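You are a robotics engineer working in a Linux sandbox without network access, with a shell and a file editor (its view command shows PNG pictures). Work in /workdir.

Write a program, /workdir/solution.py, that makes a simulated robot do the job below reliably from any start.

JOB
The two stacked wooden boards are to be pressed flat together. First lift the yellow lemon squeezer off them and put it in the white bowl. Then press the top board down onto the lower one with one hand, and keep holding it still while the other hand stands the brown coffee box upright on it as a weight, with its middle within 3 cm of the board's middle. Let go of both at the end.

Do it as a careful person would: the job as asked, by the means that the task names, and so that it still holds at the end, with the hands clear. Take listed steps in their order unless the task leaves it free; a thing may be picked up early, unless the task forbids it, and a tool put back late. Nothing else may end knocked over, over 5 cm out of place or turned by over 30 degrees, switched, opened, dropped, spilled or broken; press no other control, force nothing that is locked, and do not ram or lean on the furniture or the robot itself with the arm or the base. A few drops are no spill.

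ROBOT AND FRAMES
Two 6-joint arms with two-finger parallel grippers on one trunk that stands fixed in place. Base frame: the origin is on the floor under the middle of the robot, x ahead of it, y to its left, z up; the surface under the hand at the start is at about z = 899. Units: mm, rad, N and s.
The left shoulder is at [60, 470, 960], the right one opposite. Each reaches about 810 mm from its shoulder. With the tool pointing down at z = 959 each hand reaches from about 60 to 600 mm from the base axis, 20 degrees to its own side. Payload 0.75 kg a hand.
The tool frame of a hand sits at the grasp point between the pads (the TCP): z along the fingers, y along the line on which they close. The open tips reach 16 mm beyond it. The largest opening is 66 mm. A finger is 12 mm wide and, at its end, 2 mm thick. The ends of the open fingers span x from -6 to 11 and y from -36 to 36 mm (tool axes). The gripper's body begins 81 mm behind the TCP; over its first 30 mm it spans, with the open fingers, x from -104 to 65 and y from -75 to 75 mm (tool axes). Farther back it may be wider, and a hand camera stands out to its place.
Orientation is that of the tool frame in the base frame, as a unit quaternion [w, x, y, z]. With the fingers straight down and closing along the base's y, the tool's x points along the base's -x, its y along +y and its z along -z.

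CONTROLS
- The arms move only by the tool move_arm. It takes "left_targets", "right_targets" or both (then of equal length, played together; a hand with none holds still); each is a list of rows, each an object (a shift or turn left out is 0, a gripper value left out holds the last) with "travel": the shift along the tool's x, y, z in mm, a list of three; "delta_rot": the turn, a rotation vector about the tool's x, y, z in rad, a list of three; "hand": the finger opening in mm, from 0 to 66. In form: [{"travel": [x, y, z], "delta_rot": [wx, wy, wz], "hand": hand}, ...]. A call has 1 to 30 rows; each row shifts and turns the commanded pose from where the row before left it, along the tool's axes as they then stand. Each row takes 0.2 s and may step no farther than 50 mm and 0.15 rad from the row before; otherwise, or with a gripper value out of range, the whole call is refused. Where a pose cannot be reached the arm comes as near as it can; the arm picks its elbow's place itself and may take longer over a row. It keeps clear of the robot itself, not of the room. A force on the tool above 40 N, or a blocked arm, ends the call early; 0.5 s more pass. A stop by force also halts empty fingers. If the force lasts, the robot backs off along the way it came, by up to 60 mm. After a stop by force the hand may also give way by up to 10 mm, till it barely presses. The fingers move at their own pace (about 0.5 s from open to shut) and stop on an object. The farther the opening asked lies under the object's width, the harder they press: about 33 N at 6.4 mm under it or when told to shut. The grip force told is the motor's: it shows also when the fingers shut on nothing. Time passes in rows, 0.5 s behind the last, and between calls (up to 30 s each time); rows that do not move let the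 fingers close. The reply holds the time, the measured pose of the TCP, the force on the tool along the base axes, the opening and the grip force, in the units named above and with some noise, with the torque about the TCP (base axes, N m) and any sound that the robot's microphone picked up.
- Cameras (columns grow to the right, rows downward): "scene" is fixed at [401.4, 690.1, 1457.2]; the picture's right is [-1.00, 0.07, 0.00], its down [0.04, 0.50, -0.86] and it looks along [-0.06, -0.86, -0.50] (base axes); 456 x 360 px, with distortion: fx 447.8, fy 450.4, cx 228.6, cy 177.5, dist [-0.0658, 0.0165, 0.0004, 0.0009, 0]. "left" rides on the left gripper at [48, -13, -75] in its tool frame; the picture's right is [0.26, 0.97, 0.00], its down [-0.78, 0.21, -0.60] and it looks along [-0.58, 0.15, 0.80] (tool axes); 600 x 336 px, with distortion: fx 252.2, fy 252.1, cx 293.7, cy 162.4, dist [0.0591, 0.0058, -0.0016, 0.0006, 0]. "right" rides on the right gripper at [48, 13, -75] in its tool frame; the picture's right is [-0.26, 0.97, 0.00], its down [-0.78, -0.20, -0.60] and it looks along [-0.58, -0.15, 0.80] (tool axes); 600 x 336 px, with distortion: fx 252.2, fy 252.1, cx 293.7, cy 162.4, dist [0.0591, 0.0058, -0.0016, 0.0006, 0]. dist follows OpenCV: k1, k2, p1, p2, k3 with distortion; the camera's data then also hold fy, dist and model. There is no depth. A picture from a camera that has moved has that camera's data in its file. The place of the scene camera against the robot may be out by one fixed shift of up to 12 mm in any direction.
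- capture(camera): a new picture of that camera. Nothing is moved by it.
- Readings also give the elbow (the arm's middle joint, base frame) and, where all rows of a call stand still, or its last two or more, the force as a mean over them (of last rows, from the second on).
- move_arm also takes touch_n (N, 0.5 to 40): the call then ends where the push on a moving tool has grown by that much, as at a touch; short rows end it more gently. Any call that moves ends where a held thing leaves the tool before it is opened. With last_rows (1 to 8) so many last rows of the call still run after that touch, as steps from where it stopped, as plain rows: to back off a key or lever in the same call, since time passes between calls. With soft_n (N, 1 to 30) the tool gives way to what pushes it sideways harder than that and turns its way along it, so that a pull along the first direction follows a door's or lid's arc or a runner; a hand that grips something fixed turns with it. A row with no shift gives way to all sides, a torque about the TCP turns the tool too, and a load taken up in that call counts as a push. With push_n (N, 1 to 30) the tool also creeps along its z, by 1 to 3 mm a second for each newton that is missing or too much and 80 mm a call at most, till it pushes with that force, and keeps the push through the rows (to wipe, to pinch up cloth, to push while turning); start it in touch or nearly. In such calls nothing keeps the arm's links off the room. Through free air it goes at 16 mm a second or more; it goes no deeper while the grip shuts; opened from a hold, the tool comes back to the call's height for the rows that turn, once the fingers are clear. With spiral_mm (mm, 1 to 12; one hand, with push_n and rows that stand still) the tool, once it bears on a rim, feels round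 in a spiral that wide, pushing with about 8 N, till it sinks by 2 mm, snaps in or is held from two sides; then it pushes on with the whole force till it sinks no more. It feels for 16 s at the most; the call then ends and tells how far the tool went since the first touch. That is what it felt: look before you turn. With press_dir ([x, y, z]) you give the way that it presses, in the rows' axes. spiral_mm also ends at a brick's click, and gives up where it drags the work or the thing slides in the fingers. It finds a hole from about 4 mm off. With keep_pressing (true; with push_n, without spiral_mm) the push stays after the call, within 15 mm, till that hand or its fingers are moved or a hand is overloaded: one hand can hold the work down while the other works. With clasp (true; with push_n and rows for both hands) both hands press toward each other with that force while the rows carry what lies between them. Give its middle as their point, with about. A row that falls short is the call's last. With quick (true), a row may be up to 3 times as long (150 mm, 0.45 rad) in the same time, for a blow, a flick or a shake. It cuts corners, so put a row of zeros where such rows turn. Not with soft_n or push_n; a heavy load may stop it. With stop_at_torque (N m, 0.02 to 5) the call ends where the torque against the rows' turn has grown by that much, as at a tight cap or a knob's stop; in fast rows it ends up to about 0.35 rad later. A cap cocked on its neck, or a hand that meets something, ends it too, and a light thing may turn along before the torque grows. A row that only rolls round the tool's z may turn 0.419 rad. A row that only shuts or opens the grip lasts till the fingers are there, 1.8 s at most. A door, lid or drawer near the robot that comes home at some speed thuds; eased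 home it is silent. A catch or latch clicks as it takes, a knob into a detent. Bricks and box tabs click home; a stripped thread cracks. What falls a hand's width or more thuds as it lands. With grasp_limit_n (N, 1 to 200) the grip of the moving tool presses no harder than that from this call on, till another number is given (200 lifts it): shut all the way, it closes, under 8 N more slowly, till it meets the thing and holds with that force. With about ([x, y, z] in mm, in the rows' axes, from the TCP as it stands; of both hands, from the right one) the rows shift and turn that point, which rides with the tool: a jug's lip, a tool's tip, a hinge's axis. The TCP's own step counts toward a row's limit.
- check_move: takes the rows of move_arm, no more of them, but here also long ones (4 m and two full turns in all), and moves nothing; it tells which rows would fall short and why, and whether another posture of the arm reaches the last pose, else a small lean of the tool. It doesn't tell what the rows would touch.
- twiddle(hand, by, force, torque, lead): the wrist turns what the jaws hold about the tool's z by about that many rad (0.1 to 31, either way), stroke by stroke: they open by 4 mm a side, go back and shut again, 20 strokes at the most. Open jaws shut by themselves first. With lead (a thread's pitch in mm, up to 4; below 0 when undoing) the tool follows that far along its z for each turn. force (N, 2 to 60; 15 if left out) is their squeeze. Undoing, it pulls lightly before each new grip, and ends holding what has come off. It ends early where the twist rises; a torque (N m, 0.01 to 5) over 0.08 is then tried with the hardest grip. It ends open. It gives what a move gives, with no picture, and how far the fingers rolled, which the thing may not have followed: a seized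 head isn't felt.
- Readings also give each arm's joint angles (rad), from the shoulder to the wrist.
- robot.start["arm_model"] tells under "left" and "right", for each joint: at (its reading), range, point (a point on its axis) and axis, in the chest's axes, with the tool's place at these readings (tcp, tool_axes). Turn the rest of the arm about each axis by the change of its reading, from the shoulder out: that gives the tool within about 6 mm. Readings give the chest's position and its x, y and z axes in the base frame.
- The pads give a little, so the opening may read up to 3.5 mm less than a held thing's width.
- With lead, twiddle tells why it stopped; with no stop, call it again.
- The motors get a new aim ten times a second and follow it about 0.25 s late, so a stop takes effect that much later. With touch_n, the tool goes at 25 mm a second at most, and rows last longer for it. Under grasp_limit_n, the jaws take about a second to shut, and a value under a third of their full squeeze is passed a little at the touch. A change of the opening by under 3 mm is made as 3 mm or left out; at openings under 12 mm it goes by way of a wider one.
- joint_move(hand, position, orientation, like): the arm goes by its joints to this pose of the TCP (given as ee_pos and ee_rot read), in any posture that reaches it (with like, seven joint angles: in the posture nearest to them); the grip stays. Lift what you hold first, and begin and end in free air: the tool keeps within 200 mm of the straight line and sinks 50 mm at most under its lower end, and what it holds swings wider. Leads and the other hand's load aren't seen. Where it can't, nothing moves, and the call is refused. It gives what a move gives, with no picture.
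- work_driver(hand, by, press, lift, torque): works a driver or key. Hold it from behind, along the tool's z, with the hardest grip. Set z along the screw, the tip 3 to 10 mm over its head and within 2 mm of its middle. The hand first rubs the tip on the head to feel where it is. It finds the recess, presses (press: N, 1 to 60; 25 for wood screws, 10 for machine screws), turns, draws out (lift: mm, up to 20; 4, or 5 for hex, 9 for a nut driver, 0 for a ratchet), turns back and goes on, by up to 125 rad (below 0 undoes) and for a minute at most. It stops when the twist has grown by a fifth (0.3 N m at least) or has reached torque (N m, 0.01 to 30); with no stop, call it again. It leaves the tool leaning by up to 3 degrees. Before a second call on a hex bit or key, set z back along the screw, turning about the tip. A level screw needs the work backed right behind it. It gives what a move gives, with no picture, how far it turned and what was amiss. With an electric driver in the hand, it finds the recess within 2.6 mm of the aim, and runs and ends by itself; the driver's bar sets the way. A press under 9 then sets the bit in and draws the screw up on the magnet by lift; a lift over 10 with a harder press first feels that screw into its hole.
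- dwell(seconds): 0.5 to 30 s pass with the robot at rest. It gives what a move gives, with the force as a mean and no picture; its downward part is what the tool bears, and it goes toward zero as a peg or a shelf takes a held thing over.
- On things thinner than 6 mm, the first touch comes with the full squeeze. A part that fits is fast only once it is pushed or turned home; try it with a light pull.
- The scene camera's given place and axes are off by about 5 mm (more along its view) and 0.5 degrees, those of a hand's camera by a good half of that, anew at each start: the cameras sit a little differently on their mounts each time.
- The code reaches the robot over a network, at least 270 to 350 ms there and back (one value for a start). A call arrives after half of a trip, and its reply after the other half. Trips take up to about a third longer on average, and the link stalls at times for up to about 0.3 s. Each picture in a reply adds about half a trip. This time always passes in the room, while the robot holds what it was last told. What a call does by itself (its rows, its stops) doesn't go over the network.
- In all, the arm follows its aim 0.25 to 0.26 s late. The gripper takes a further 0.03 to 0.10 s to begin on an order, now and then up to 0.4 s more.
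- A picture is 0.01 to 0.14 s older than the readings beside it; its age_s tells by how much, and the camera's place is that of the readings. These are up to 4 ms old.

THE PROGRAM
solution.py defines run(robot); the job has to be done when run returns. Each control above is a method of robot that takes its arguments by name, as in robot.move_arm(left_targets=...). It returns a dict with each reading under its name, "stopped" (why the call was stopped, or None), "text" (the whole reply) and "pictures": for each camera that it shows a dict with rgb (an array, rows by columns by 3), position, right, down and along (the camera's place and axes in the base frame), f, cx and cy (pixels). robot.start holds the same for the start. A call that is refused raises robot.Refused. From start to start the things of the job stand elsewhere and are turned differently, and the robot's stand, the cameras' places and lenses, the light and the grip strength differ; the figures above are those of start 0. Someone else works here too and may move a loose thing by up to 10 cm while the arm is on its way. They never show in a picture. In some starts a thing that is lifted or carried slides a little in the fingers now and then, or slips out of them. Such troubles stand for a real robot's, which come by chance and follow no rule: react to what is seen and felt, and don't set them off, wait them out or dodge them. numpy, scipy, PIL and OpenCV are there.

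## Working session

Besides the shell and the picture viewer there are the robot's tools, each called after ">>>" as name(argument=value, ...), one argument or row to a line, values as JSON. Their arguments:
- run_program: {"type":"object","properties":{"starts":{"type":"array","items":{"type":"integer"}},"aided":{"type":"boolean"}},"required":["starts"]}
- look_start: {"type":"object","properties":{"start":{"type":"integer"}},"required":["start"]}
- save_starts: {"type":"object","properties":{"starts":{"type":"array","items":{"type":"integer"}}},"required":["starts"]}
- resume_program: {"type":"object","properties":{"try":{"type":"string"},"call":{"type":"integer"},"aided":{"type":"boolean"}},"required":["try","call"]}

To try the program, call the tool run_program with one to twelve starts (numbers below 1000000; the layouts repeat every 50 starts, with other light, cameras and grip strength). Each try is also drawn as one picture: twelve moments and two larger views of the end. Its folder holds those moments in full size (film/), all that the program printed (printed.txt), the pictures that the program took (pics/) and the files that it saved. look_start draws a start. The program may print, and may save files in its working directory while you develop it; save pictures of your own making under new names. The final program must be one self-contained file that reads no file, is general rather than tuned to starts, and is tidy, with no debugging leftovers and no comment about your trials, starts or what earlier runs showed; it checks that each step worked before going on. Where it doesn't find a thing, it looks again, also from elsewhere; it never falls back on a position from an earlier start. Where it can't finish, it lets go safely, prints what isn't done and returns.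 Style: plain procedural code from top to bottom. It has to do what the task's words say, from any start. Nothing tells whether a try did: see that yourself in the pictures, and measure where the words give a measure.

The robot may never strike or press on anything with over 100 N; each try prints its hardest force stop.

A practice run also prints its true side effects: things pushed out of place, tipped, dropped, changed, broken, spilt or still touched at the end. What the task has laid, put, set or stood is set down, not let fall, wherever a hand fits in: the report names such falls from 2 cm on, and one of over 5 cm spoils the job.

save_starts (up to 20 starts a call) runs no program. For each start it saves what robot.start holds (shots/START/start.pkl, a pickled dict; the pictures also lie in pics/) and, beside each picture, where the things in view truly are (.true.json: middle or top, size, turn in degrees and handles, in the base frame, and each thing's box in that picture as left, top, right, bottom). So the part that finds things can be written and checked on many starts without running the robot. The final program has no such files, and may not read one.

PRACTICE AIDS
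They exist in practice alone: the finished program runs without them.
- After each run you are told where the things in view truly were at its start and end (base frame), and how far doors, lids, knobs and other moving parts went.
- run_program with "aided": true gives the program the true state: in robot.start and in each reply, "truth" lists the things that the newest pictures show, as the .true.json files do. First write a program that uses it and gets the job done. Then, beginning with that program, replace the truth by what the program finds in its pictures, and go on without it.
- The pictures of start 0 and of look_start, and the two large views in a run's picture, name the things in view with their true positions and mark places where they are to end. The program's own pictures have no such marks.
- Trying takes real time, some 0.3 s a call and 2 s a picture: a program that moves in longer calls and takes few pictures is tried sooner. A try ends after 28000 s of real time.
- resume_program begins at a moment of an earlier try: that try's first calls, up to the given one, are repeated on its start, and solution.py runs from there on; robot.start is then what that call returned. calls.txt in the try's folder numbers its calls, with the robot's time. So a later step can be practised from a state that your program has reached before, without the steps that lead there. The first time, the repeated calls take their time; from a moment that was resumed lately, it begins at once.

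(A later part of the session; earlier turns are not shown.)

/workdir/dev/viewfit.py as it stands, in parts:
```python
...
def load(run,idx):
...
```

>>> run_program(
  starts=[82,120,156,90,110,71],
  aided=true,
)

```text
start 82: the program ran to its end; ended at 244 s after 180 calls; force stops 0; side effects: none; picture: runs/039_start82/film.png
truly, at the start (base frame, mm): lemon squeezer middle [440.0, -100.0, 942.0], turned 90.0 degrees; cereal bowl middle [493.0, -285.0, 930.0], turned 171.0 degrees; wooden board middle [440.0, -100.0, 918.0], turned 180.0 degrees; ground coffee box middle [464.0, 116.0, 970.0], turned 90.0 degrees; mini oven temperature dial middle [451.0, 518.0, 1092.0], turned to 0.0 degrees (shut 0.0, open 270.0); mini oven timer dial middle [451.0, 518.0, 994.0], turned to -0.0 degrees (shut 0.0, open 270.0); egg middle [362.0, 457.0, 924.0], turned -154.0 degrees; egg middle [361.0, 410.0, 924.0], turned -121.0 degrees; small egg tray middle [358.0, 430.0, 911.0], turned -90.0 degrees; wooden board middle [440.0, -100.0, 906.0], turned 180.0 degrees; mini oven door middle [465.0, 739.0, 1043.0], turned to -0.0 degrees (shut 0.0, open 88.0); kitchen timer dial middle [388.0, -430.0, 932.0], turned to 0.0 degrees (shut 0.0, open 327.0); bread roll middle [468.0, 230.0, 923.0]; kitchen timer middle [388.0, -430.0, 912.0], turned -90.0 degrees; red mug middle [650.0, -329.0, 946.0], turned -85.0 degrees
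truly, at the end (base frame, mm): lemon squeezer middle [493.0, -286.0, 925.0], turned 93.0 degrees; cereal bowl middle [493.0, -285.0, 930.0], turned 171.0 degrees; wooden board middle [440.0, -100.0, 918.0], turned -180.0 degrees; ground coffee box middle [464.0, 116.0, 970.0], turned 90.0 degrees; kitchen timer dial middle [388.0, -430.0, 932.0], turned to 0.0 degrees (shut 0.0, open 327.0); kitchen timer middle [388.0, -430.0, 912.0], turned -90.0 degrees; egg middle [361.0, 410.0, 924.0], turned -121.0 degrees; mini oven temperature dial middle [451.0, 518.0, 1092.0], turned to 0.0 degrees (shut 0.0, open 270.0); egg middle [362.0, 457.0, 924.0], turned -154.0 degrees; small egg tray middle [358.0, 430.0, 911.0], turned -90.0 degrees; wooden board middle [440.0, -100.0, 906.0], turned -180.0 degrees; red mug middle [650.0, -329.0, 946.0], turned -85.0 degrees; mini oven timer dial middle [451.0, 518.0, 994.0], turned to -0.0 degrees (shut 0.0, open 270.0); bread roll middle [468.0, 230.0, 923.0]; sandwich press plate middle [601.0, -650.0, 993.0], turned to -0.0 degrees (shut 0.0, open 100.0); sandwich press middle [624.0, -650.0, 934.0], turned -90.0 degrees
truly, parts that move: mini oven temperature dial turns from 0 (shut) to 270 (open) degrees: 0 at the start, 0 to 0 on the way, 0 at the end; mini oven timer dial turns from 0 (shut) to 270 (open) degrees: -0 at the start, -0 to -0 on the way, -0 at the end; mini oven door turns from 0 (shut) to 88 (open) degrees: -0 at the start, -0 to -0 on the way, -0 at the end; kitchen timer dial turns from 0 (shut) to 327 (open) degrees: 0 at the start, 0 to 0 on the way, 0 at the end; sandwich press plate turns from 0 (shut) to 100 (open) degrees: -0 at the start, -0 to -0 on the way, -0 at the end
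Not done: press the top board down
Not done: stand the coffee box on the middle of the board

start 120: the program ran to its end; ended at 171 s after 123 calls; force stops 0; side effects: none; picture: runs/039_start120/film.png
truly, at the start (base frame, mm): lemon squeezer middle [440.0, 0.0, 942.0], turned 90.0 degrees; cereal bowl middle [471.0, -183.0, 930.0], turned 73.0 degrees; wooden board middle [440.0, 0.0, 918.0], turned 180.0 degrees; ground coffee box middle [322.0, 177.0, 970.0], turned 90.0 degrees; wooden board middle [440.0, 0.0, 906.0], turned 180.0 degrees; kitchen timer dial middle [388.0, -330.0, 932.0], turned to 0.0 degrees (shut 0.0, open 327.0); kitchen timer middle [388.0, -330.0, 912.0], turned -90.0 degrees; bread roll middle [468.0, 330.0, 923.0]; red mug middle [650.0, -229.0, 946.0], turned -85.0 degrees; egg middle [361.0, 510.0, 924.0], turned -121.0 degrees
truly, at the end (base frame, mm): lemon squeezer middle [471.0, -185.0, 925.0], turned 50.0 degrees; cereal bowl middle [471.0, -184.0, 930.0], turned 73.0 degrees; wooden board middle [440.0, 1.0, 918.0], turned 180.0 degrees; ground coffee box middle [322.0, 177.0, 970.0], turned 90.0 degrees; kitchen timer dial middle [388.0, -330.0, 932.0], turned to 0.0 degrees (shut 0.0, open 327.0); kitchen timer middle [388.0, -330.0, 912.0], turned -90.0 degrees; egg middle [361.0, 510.0, 924.0], turned -121.0 degrees; bread roll middle [468.0, 330.0, 923.0]; wooden board middle [440.0, 0.0, 906.0], turned 180.0 degrees; red mug middle [650.0, -229.0, 946.0], turned -85.0 degrees; small egg tray middle [358.0, 530.0, 911.0], turned -90.0 degrees; egg middle [362.0, 557.0, 924.0], turned -154.0 degrees; dishwasher start button middle [290.0, 450.0, 771.0], slid to -0.0 (shut 0.0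, open 2.0); sandwich press plate middle [601.0, -550.0, 993.0], turned to -0.0 degrees (shut 0.0, open 100.0); sandwich press middle [624.0, -550.0, 934.0], turned -90.0 degrees
truly, parts that move: kitchen timer dial turns from 0 (shut) to 327 (open) degrees: 0 at the start, 0 to 0 on the way, 0 at the end; dishwasher start button slides from 0 (shut) to 2 (open) mm: -0 at the start, -0 to -0 on the way, -0 at the end; sandwich press plate turns from 0 (shut) to 100 (open) degrees: -0 at the start, -0 to -0 on the way, -0 at the end; cloth drawer slides from 0 (shut) to 408 (open) mm: -0 at the start, -0 to -0 on the way, -0 at the end; sandwich press switch turns from -7 (shut) to 7 (open) degrees: -7 at the start, -7 to -7 on the way, -7 at the end
Not done: press the top board down
Not done: stand the coffee box on the middle of the board

start 156: the program ran to its end; ended at 167 s after 125 calls; force stops 0; side effects: none; picture: runs/039_start156/film.png
truly, at the start (base frame, mm): lemon squeezer middle [440.0, 0.0, 942.0], turned 90.0 degrees; cereal bowl middle [457.0, -186.0, 930.0], turned 166.0 degrees; wooden board middle [440.0, 0.0, 918.0], turned -180.0 degrees; ground coffee box middle [379.0, 240.0, 970.0], turned 90.0 degrees; wooden board middle [440.0, 0.0, 906.0], turned -180.0 degrees; kitchen timer middle [388.0, -330.0, 912.0], turned -90.0 degrees; bread roll middle [468.0, 330.0, 923.0]; red mug middle [650.0, -228.0, 946.0], turned -85.0 degrees; egg middle [361.0, 510.0, 924.0], turned -121.0 degrees
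truly, at the end (base frame, mm): lemon squeezer middle [453.0, -185.0, 925.0], turned 6.0 degrees; cereal bowl middle [453.0, -185.0, 930.0], turned 165.0 degrees; wooden board middle [440.0, 1.0, 918.0], turned 180.0 degrees; ground coffee box middle [379.0, 240.0, 970.0], turned 90.0 degrees; kitchen timer dial middle [388.0, -330.0, 932.0], turned to 0.0 degrees (shut 0.0, open 327.0); kitchen timer middle [388.0, -330.0, 912.0], turned -90.0 degrees; egg middle [361.0, 510.0, 924.0], turned -121.0 degrees; bread roll middle [468.0, 330.0, 923.0]; wooden board middle [440.0, 0.0, 906.0], turned -180.0 degrees; small egg tray middle [358.0, 530.0, 911.0], turned -90.0 degrees; egg middle [362.0, 557.0, 924.0], turned -154.0 degrees; red mug middle [650.0, -228.0, 946.0], turned -85.0 degrees; dishwasher start button middle [290.0, 450.0, 771.0], slid to -0.0 (shut 0.0, open 2.0); sandwich press plate middle [601.0, -550.0, 993.0], turned to -0.0 degrees (shut 0.0, open 100.0)
truly, parts that move: dishwasher start button slides from 0 (shut) to 2 (open) mm: -0 at the start, -0 to -0 on the way, -0 at the end; sandwich press plate turns from 0 (shut) to 100 (open) degrees: -0 at the start, -0 to -0 on the way, -0 at the end; kitchen timer dial turns from 0 (shut) to 327 (open) degrees: 0 at the start, 0 to 0 on the way, 0 at the end; mini oven timer dial turns from 0 (shut) to 270 (open) degrees: -0 at the start, -0 to -0 on the way, -0 at the end; cloth drawer slides from 0 (shut) to 408 (open) mm: -0 at the start, -0 to -0 on the way, -0 at the end
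Not done: press the top board down
Not done: stand the coffee box on the middle of the board

start 90: the program ran to its end; ended at 144 s after 121 calls; force stops 0; side effects: none; picture: runs/039_start90/film.png
truly, at the start (base frame, mm): lemon squeezer middle [490.0, -50.0, 942.0], turned 90.0 degrees; cereal bowl middle [486.0, -249.0, 930.0], turned -88.0 degrees; wooden board middle [490.0, -50.0, 918.0], turned 180.0 degrees; ground coffee box middle [538.0, 160.0, 970.0], turned 90.0 degrees; wooden board middle [490.0, -50.0, 906.0], turned 180.0 degrees; kitchen timer dial middle [438.0, -380.0, 932.0], turned to 0.0 degrees (shut 0.0, open 327.0); kitchen timer middle [438.0, -380.0, 912.0], turned -90.0 degrees; bread roll middle [518.0, 280.0, 923.0]; egg middle [411.0, 460.0, 924.0], turned -121.0 degrees; red mug middle [700.0, -279.0, 946.0], turned -85.0 degrees
truly, at the end (base frame, mm): lemon squeezer middle [484.0, -240.0, 925.0], turned 90.0 degrees; cereal bowl middle [485.0, -239.0, 930.0], turned -85.0 degrees; wooden board middle [490.0, -34.0, 918.0], turned -178.0 degrees; ground coffee box middle [538.0, 160.0, 970.0], turned 90.0 degrees; kitchen timer dial middle [438.0, -380.0, 932.0], turned to 0.0 degrees (shut 0.0, open 327.0); kitchen timer middle [438.0, -380.0, 912.0], turned -90.0 degrees; egg middle [411.0, 460.0, 924.0], turned -121.0 degrees; small egg tray middle [408.0, 480.0, 911.0], turned -90.0 degrees; wooden board middle [490.0, -40.0, 906.0], turned -179.0 degrees; egg middle [412.0, 507.0, 924.0], turned -154.0 degrees; red mug middle [700.0, -279.0, 946.0], turned -85.0 degrees; bread roll middle [518.0, 280.0, 923.0]; dishwasher start button middle [340.0, 400.0, 771.0], slid to -0.0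 (shut 0.0, open 2.0); sandwich press plate middle [651.0, -600.0, 993.0], turned to -0.0 degrees (shut 0.0, open 100.0)
truly, parts that move: kitchen timer dial turns from 0 (shut) to 327 (open) degrees: 0 at the start, 0 to 0 on the way, 0 at the end; dishwasher start button slides from 0 (shut) to 2 (open) mm: -0 at the start, -0 to -0 on the way, -0 at the end; sandwich press plate turns from 0 (shut) to 100 (open) degrees: -0 at the start, -0 to -0 on the way, -0 at the end; cloth drawer slides from 0 (shut) to 408 (open) mm: -0 at the start, -0 to -0 on the way, -0 at the end; mini oven timer dial turns from 0 (shut) to 270 (open) degrees: -0 at the start, -0 to -0 on the way, -0 at the end
Not done: press the top board down
Not done: stand the coffee box on the middle of the board

start 110: the program ran to its end; ended at 93 s after 66 calls; force stops 0; side effects: lemon squeezer tipped; lemon squeezer was dropped, not set down; lemon squeezer was let fall 5 cm into its place; picture: runs/039_start110/film.png
truly, at the start (base frame, mm): lemon squeezer middle [440.0, 50.0, 942.0], turned 90.0 degrees; cereal bowl middle [463.0, -132.0, 930.0], turned 4.0 degrees; wooden board middle [440.0, 50.0, 918.0], turned 180.0 degrees; ground coffee box middle [357.0, 238.0, 970.0], turned 90.0 degrees; wooden board middle [440.0, 50.0, 906.0], turned 180.0 degrees; bread roll middle [468.0, 380.0, 923.0]; kitchen timer dial middle [388.0, -280.0, 932.0], turned to 0.0 degrees (shut 0.0, open 327.0); kitchen timer middle [388.0, -280.0, 912.0], turned -90.0 degrees; egg middle [361.0, 560.0, 924.0], turned -121.0 degrees; red mug middle [650.0, -179.0, 946.0], turned -85.0 degrees; cloth drawer middle [512.0, 205.0, 737.0], slid to -0.0 (shut 0.0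, open 408.0); dinner plate middle [688.0, 200.0, 912.0], turned -93.0 degrees; small egg tray middle [358.0, 580.0, 911.0], turned -90.0 degrees
truly, at the end (base frame, mm): lemon squeezer middle [384.0, -69.0, 938.0], turned 38.0 degrees; cereal bowl middle [463.0, -132.0, 930.0], turned 4.0 degrees; wooden board middle [440.0, 50.0, 918.0], turned 180.0 degrees; ground coffee box middle [357.0, 238.0, 970.0], turned 90.0 degrees; kitchen timer dial middle [388.0, -280.0, 932.0], turned to 0.0 degrees (shut 0.0, open 327.0); kitchen timer middle [388.0, -280.0, 912.0], turned -90.0 degrees; wooden board middle [440.0, 50.0, 906.0], turned 180.0 degrees; bread roll middle [468.0, 380.0, 923.0]; red mug middle [650.0, -179.0, 946.0], turned -85.0 degrees; egg middle [361.0, 560.0, 924.0], turned -121.0 degrees; small egg tray middle [358.0, 580.0, 911.0], turned -90.0 degrees; egg middle [362.0, 607.0, 924.0], turned -154.0 degrees; mini oven temperature dial middle [451.0, 668.0, 1092.0], turned to 0.0 degrees (shut 0.0, open 270.0); mini oven timer dial middle [451.0, 668.0, 994.0], turned to -0.0 degrees (shut 0.0, open 270.0)
truly, parts that move: kitchen timer dial turns from 0 (shut) to 327 (open) degrees: 0 at the start, 0 to 0 on the way, 0 at the end; cloth drawer slides from 0 (shut) to 408 (open) mm: -0 at the start, -0 to -0 on the way, -0 at the end; mini oven temperature dial turns from 0 (shut) to 270 (open) degrees: 0 at the start, 0 to 0 on the way, 0 at the end; mini oven timer dial turns from 0 (shut) to 270 (open) degrees: -0 at the start, -0 to -0 on the way, -0 at the end; sandwich press plate turns from 0 (shut) to 100 (open) degrees: -0 at the start, -0 to -0 on the way, -0 at the end
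Not done: put the lemon squeezer in the bowl
Not done: press the top board down
Not done: stand the coffee box on the middle of the board

start 71: the program ran to its end; ended at 246 s after 178 calls; force stops 0; side effects: none; picture: runs/039_start71/film.png
truly, at the start (base frame, mm): lemon squeezer middle [490.0, 50.0, 942.0], turned 90.0 degrees; cereal bowl middle [493.0, -128.0, 930.0], turned 170.0 degrees; wooden board middle [490.0, 50.0, 918.0], turned 180.0 degrees; ground coffee box middle [361.0, 285.0, 970.0], turned 90.0 degrees; kitchen timer dial middle [438.0, -280.0, 932.0], turned to 0.0 degrees (shut 0.0, open 327.0); wooden board middle [490.0, 50.0, 906.0], turned 180.0 degrees; kitchen timer middle [438.0, -280.0, 912.0], turned -90.0 degrees; bread roll middle [518.0, 380.0, 923.0]; egg middle [411.0, 560.0, 924.0], turned -121.0 degrees
truly, at the end (base frame, mm): lemon squeezer middle [493.0, -131.0, 925.0], turned 64.0 degrees; cereal bowl middle [492.0, -131.0, 930.0], turned 170.0 degrees; wooden board middle [490.0, 50.0, 918.0], turned -180.0 degrees; ground coffee box middle [361.0, 285.0, 970.0], turned 90.0 degrees; kitchen timer dial middle [438.0, -280.0, 932.0], turned to 0.0 degrees (shut 0.0, open 327.0); kitchen timer middle [438.0, -280.0, 912.0], turned -90.0 degrees; wooden board middle [490.0, 50.0, 906.0], turned -180.0 degrees; red mug middle [700.0, -179.0, 946.0], turned -85.0 degrees; bread roll middle [518.0, 380.0, 923.0]; egg middle [411.0, 560.0, 924.0], turned -121.0 degrees; small egg tray middle [408.0, 580.0, 911.0], turned -90.0 degrees; egg middle [412.0, 607.0, 924.0], turned -154.0 degrees; sandwich press plate middle [651.0, -500.0, 993.0], turned to -0.0 degrees (shut 0.0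, open 100.0); dishwasher start button middle [340.0, 500.0, 771.0], slid to -0.0 (shut 0.0, open 2.0)
truly, parts that move: kitchen timer dial turns from 0 (shut) to 327 (open) degrees: 0 at the start, 0 to 0 on the way, 0 at the end; dishwasher start button slides from 0 (shut) to 2 (open) mm: -0 at the start, -0 to -0 on the way, -0 at the end; sandwich press plate turns from 0 (shut) to 100 (open) degrees: -0 at the start, -0 to -0 on the way, -0 at the end; cloth drawer slides from 0 (shut) to 408 (open) mm: -0 at the start, -0 to -0 on the way, -0 at the end; mini oven timer dial turns from 0 (shut) to 270 (open) degrees: -0 at the start, -0 to -0 on the way, -0 at the end
Not done: press the top board down
Not done: stand the coffee box on the middle of the board
```

```bash
cd /workdir; for s in 82 120 156 90 110 71; do echo == $s; python3 - $s <<'E'
import sys,re
t=open(f'runs/039_start{sys.argv[1]}/trace.txt').read().split('\n')
n=0
for i,l in enumerate(t):
    keep='TRUE' in l and not('release' in l) or (i+1<len(t) and 'TRUE gripped' in t[i+1] and 'right_sq' in l) or re.search('follow (prop|lean|brid)\w* None',l) or ('STOP' in l) or re.search('find (prop|lean|brid)\w* at',l)
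    if keep:
        n+=1
        if n<24: print(re.sub(r'<[a-z_]*:\d*| t0 wooden','',l)[:118])
E
done
```

```text
== 82
     TRUE gripped lemon [443, -71, 942] t0 cereal[493, -285, 930][440, -100, 918] t0
     TRUE drop D=104 lemon [434, -206, 931] t26 cereal[493, -285, 930][440, -100, 918] t0
116     find propped at [ 434 -162  902] yaw -5 lean [-0.2 -0.5] seen 0.85 score 0.88
116     find bridging at [ 457 -198  912] yaw 85 lean [-1.5  0.1] seen 0.99 score 0.94
     TRUE before propped lemon [434, -206, 931] t26 cereal[493, -285, 930][440, -100, 918] t0
124   mv r t174 right_squeezer:584 [435, -166, 949] F[-6, -6, 3] w3.5   
     TRUE gripped lemon [439, -205, 935] t17 cereal[493, -285, 930][440, -99, 918] t0
     TRUE lifted None lemon [448, -138, 950] t14 cereal[493, -285, 930][440, -100, 918] t0
     TRUE gripped lemon [450, -143, 942] t0 cereal[493, -285, 930][440, -100, 918] t0
== 120
     TRUE gripped lemon [442, -1, 942] t0 cereal[471, -183, 930][440, 0, 918] t0
     TRUE drop D=81 lemon [459, -84, 958] t36 cereal[471, -183, 930][440, 0, 918] t0
50     find bridging at [ 448 -118  925] yaw -1 lean [ 1.8 -0.2] seen 0.84 score 0.86
     TRUE before bridging lemon [459, -84, 958] t36 cereal[471, -183, 930][440, 0, 918] t0
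58   mv r t86 right_squeezer:584 [453, -119, 982] F[-8, -8, 0] w3.7   
     TRUE gripped lemon [462, -85, 961] t30 cereal[471, -184, 930][440, 0, 918] t0
     TRUE lifted None lemon [446, 20, 942] t0 cereal[471, -184, 930][440, 1, 918] t0
     TRUE gripped lemon [448, 20, 942] t0 cereal[471, -184, 930][440, 1, 918] t0
== 156
     TRUE gripped lemon [438, -1, 942] t0 cereal[457, -186, 930][440, 0, 918] t0
     TRUE drop D=76 lemon [385, -120, 939] t66 cereal[457, -186, 930][440, 0, 918] t0
51     find leaning at [ 397 -135  898] yaw 42 lean [-1.3 -0.9] seen 0.70 score 0.67
     TRUE before leaning lemon [385, -120, 939] t66 cereal[457, -186, 930][440, 0, 918] t0
60   mv r t86 right_squeezer:584 [400, -138, 975] F[-4, -4, 2] w6.9   
     TRUE gripped lemon [377, -112, 949] t44 cereal[452, -184, 932] t4 wooden[440, 1, 918] t0
     TRUE lifted None lemon [429, 25, 960] t42 cereal[454, -184, 930][440, 1, 918] t0
     TRUE gripped lemon [471, -22, 942] t0 cereal[454, -184, 930][440, 1, 918] t0
== 90
     TRUE gripped lemon [494, -49, 942] t0 cereal[486, -249, 930][490, -50, 918] t0
     TRUE drop D=86 lemon [498, -149, 938] t59 cereal[486, -249, 930][490, -50, 918] t0
52     find leaning at [ 478 -164  900] yaw -14 lean [ 0.7 -0.2] seen 0.84 score 0.66
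     TRUE before leaning lemon [498, -149, 938] t59 cereal[486, -249, 930][490, -50, 918] t0
60   mv r t80 right_squeezer:584 [484, -173, 972] F[-2, -2, 1] w8.0   
     TRUE gripped lemon [498, -142, 946] t53 cereal[485, -242, 932] t4 wooden[490, -40, 918] t0
     TRUE lifted None lemon [502, -43, 989] t53 cereal[486, -240, 930][490, -34, 918] t0
     TRUE gripped lemon [497, -101, 942] t0 cereal[486, -240, 930][490, -34, 918] t0
== 110
     TRUE gripped lemon [471, 52, 942] t0 cereal[463, -132, 930][440, 50, 918] t0
     TRUE drop D=79 lemon [384, -69, 938] t61 cereal[463, -132, 930][440, 50, 918] t0
59     find leaning at [394 -87 894] yaw 48 lean [-1.6 -1. ] seen 0.75 score 0.66
== 71
     TRUE gripped lemon [488, 52, 942] t0 cereal[493, -128, 930][490, 50, 918] t0
     TRUE drop D=98 lemon [491, -33, 960] t41 cereal[493, -128, 930][490, 50, 918] t0
49     find bridging at [498 -69 922] yaw -2 lean [-0.9  0.5] seen 0.75 score 0.72
     TRUE before bridging lemon [491, -33, 960] t41 cereal[493, -128, 930][490, 50, 918] t0
59   mv r t89 right_squeezer:584 [494, -66, 989] F[-2, -3, -2] w4.2   
     TRUE gripped lemon [499, -31, 967] t21 cereal[493, -129, 930][490, 50, 918] t0
     TRUE lifted None lemon [498, 2, 942] t0 cereal[493, -129, 930][490, 50, 918] t0
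     TRUE gripped lemon [540, 44, 942] t0 cereal[493, -129, 930][490, 50, 918] t0
106   mv r t165 rise:437 [539, 48, 976] F[-3, -5, 0] w10.5  STOP stopped in row 6 (right hand): the held thing left th
     TRUE gripped lemon [539, 42, 942] t0 cereal[493, -129, 930][490, 50, 918] t0
123   mv r t194 rise:437 [538, 48, 1004] F[-4, -5, -3] w14.3  STOP stopped in row 8 (right hand): the held thing left 
     TRUE gripped lemon [535, 48, 942] t0 cereal[493, -129, 930][490, 50, 918] t0<stdin>:5: SyntaxWarning: invalid escape sequence '\w'
<stdin>:5: SyntaxWarning: invalid escape sequence '\w'
<stdin>:5: SyntaxWarning: invalid escape sequence '\w'
<stdin>:5: SyntaxWarning: invalid escape sequence '\w'
<stdin>:5: SyntaxWarning: invalid escape sequence '\w'
<stdin>:5: SyntaxWarning: invalid escape sequence '\w'
<stdin>:5: SyntaxWarning: invalid escape sequence '\w'
<stdin>:5: SyntaxWarning: invalid escape sequence '\w'
<stdin>:5: SyntaxWarning: invalid escape sequence '\w'
<stdin>:5: SyntaxWarning: invalid escape sequence '\w'
<stdin>:5: SyntaxWarning: invalid escape sequence '\w'
<stdin>:5: SyntaxWarning: invalid escape sequence '\w'
```

```bash
cd /workdir && tail -22 runs/039_start110/trace.txt | sed 's/<[a-z_]*:[0-9]*//; s/box\[.*//' | cut -c1-140; python3 - <<'E'
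import pickle
from PIL import Image
L=pickle.load(open('runs/039_start110/log.pkl','rb'))
c=[r for w,r in L[1:] if w.startswith('cap') and 'right' in r['pictures']]
S=Image.new('RGB',(1200,336))
for i,r in enumerate((c[-2],c[-1])): S.paste(Image.fromarray(r['pictures']['right']['rgb']).rotate(180),(600*i,0))
S.save('dev/t.png')
E
```

```text
48 cap scene seek:470 squeezer[384, -69, 938] t61 
48     find squeezer None
49   mv r t80 seek:466 [358, 16, 1104] F[-10, -19, -9] w66.1   
50 cap right seek:467 squeezer[384, -69, 938] t61 
50     find squeezer None
51 cap scene seek:470 squeezer[384, -69, 938] t61 
51     find squeezer None
52   mv r t85 seek:466 [370, -284, 1106] F[12, 7, 7] w66.1   
53 cap right seek:467 squeezer[384, -69, 938] t61 
53     find squeezer None
54 cap scene seek:470 squeezer[384, -69, 938] t61 
54     find squeezer None
55   mv r t89 seek:466 [375, -124, 1117] F[-14, -16, -14] w66.1   
56 cap right seek:467 squeezer[384, -69, 938] t61 
56     find squeezer None
57 cap scene seek:470 squeezer[384, -69, 938] t61 
57     find squeezer None
58   mv r t92 put_squeezer_in_bowl:608 [375, -125, 1113] F[12, 15, 11] w66.1   
59 cap right put_squeezer_in_bowl:608 squeezer[384, -69, 938] t61 
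59     find propped None
59     find leaning at [394 -87 894] yaw 48 lean [-1.6 -1. ] seen 0.75 score 0.66
59     find bridging None
```

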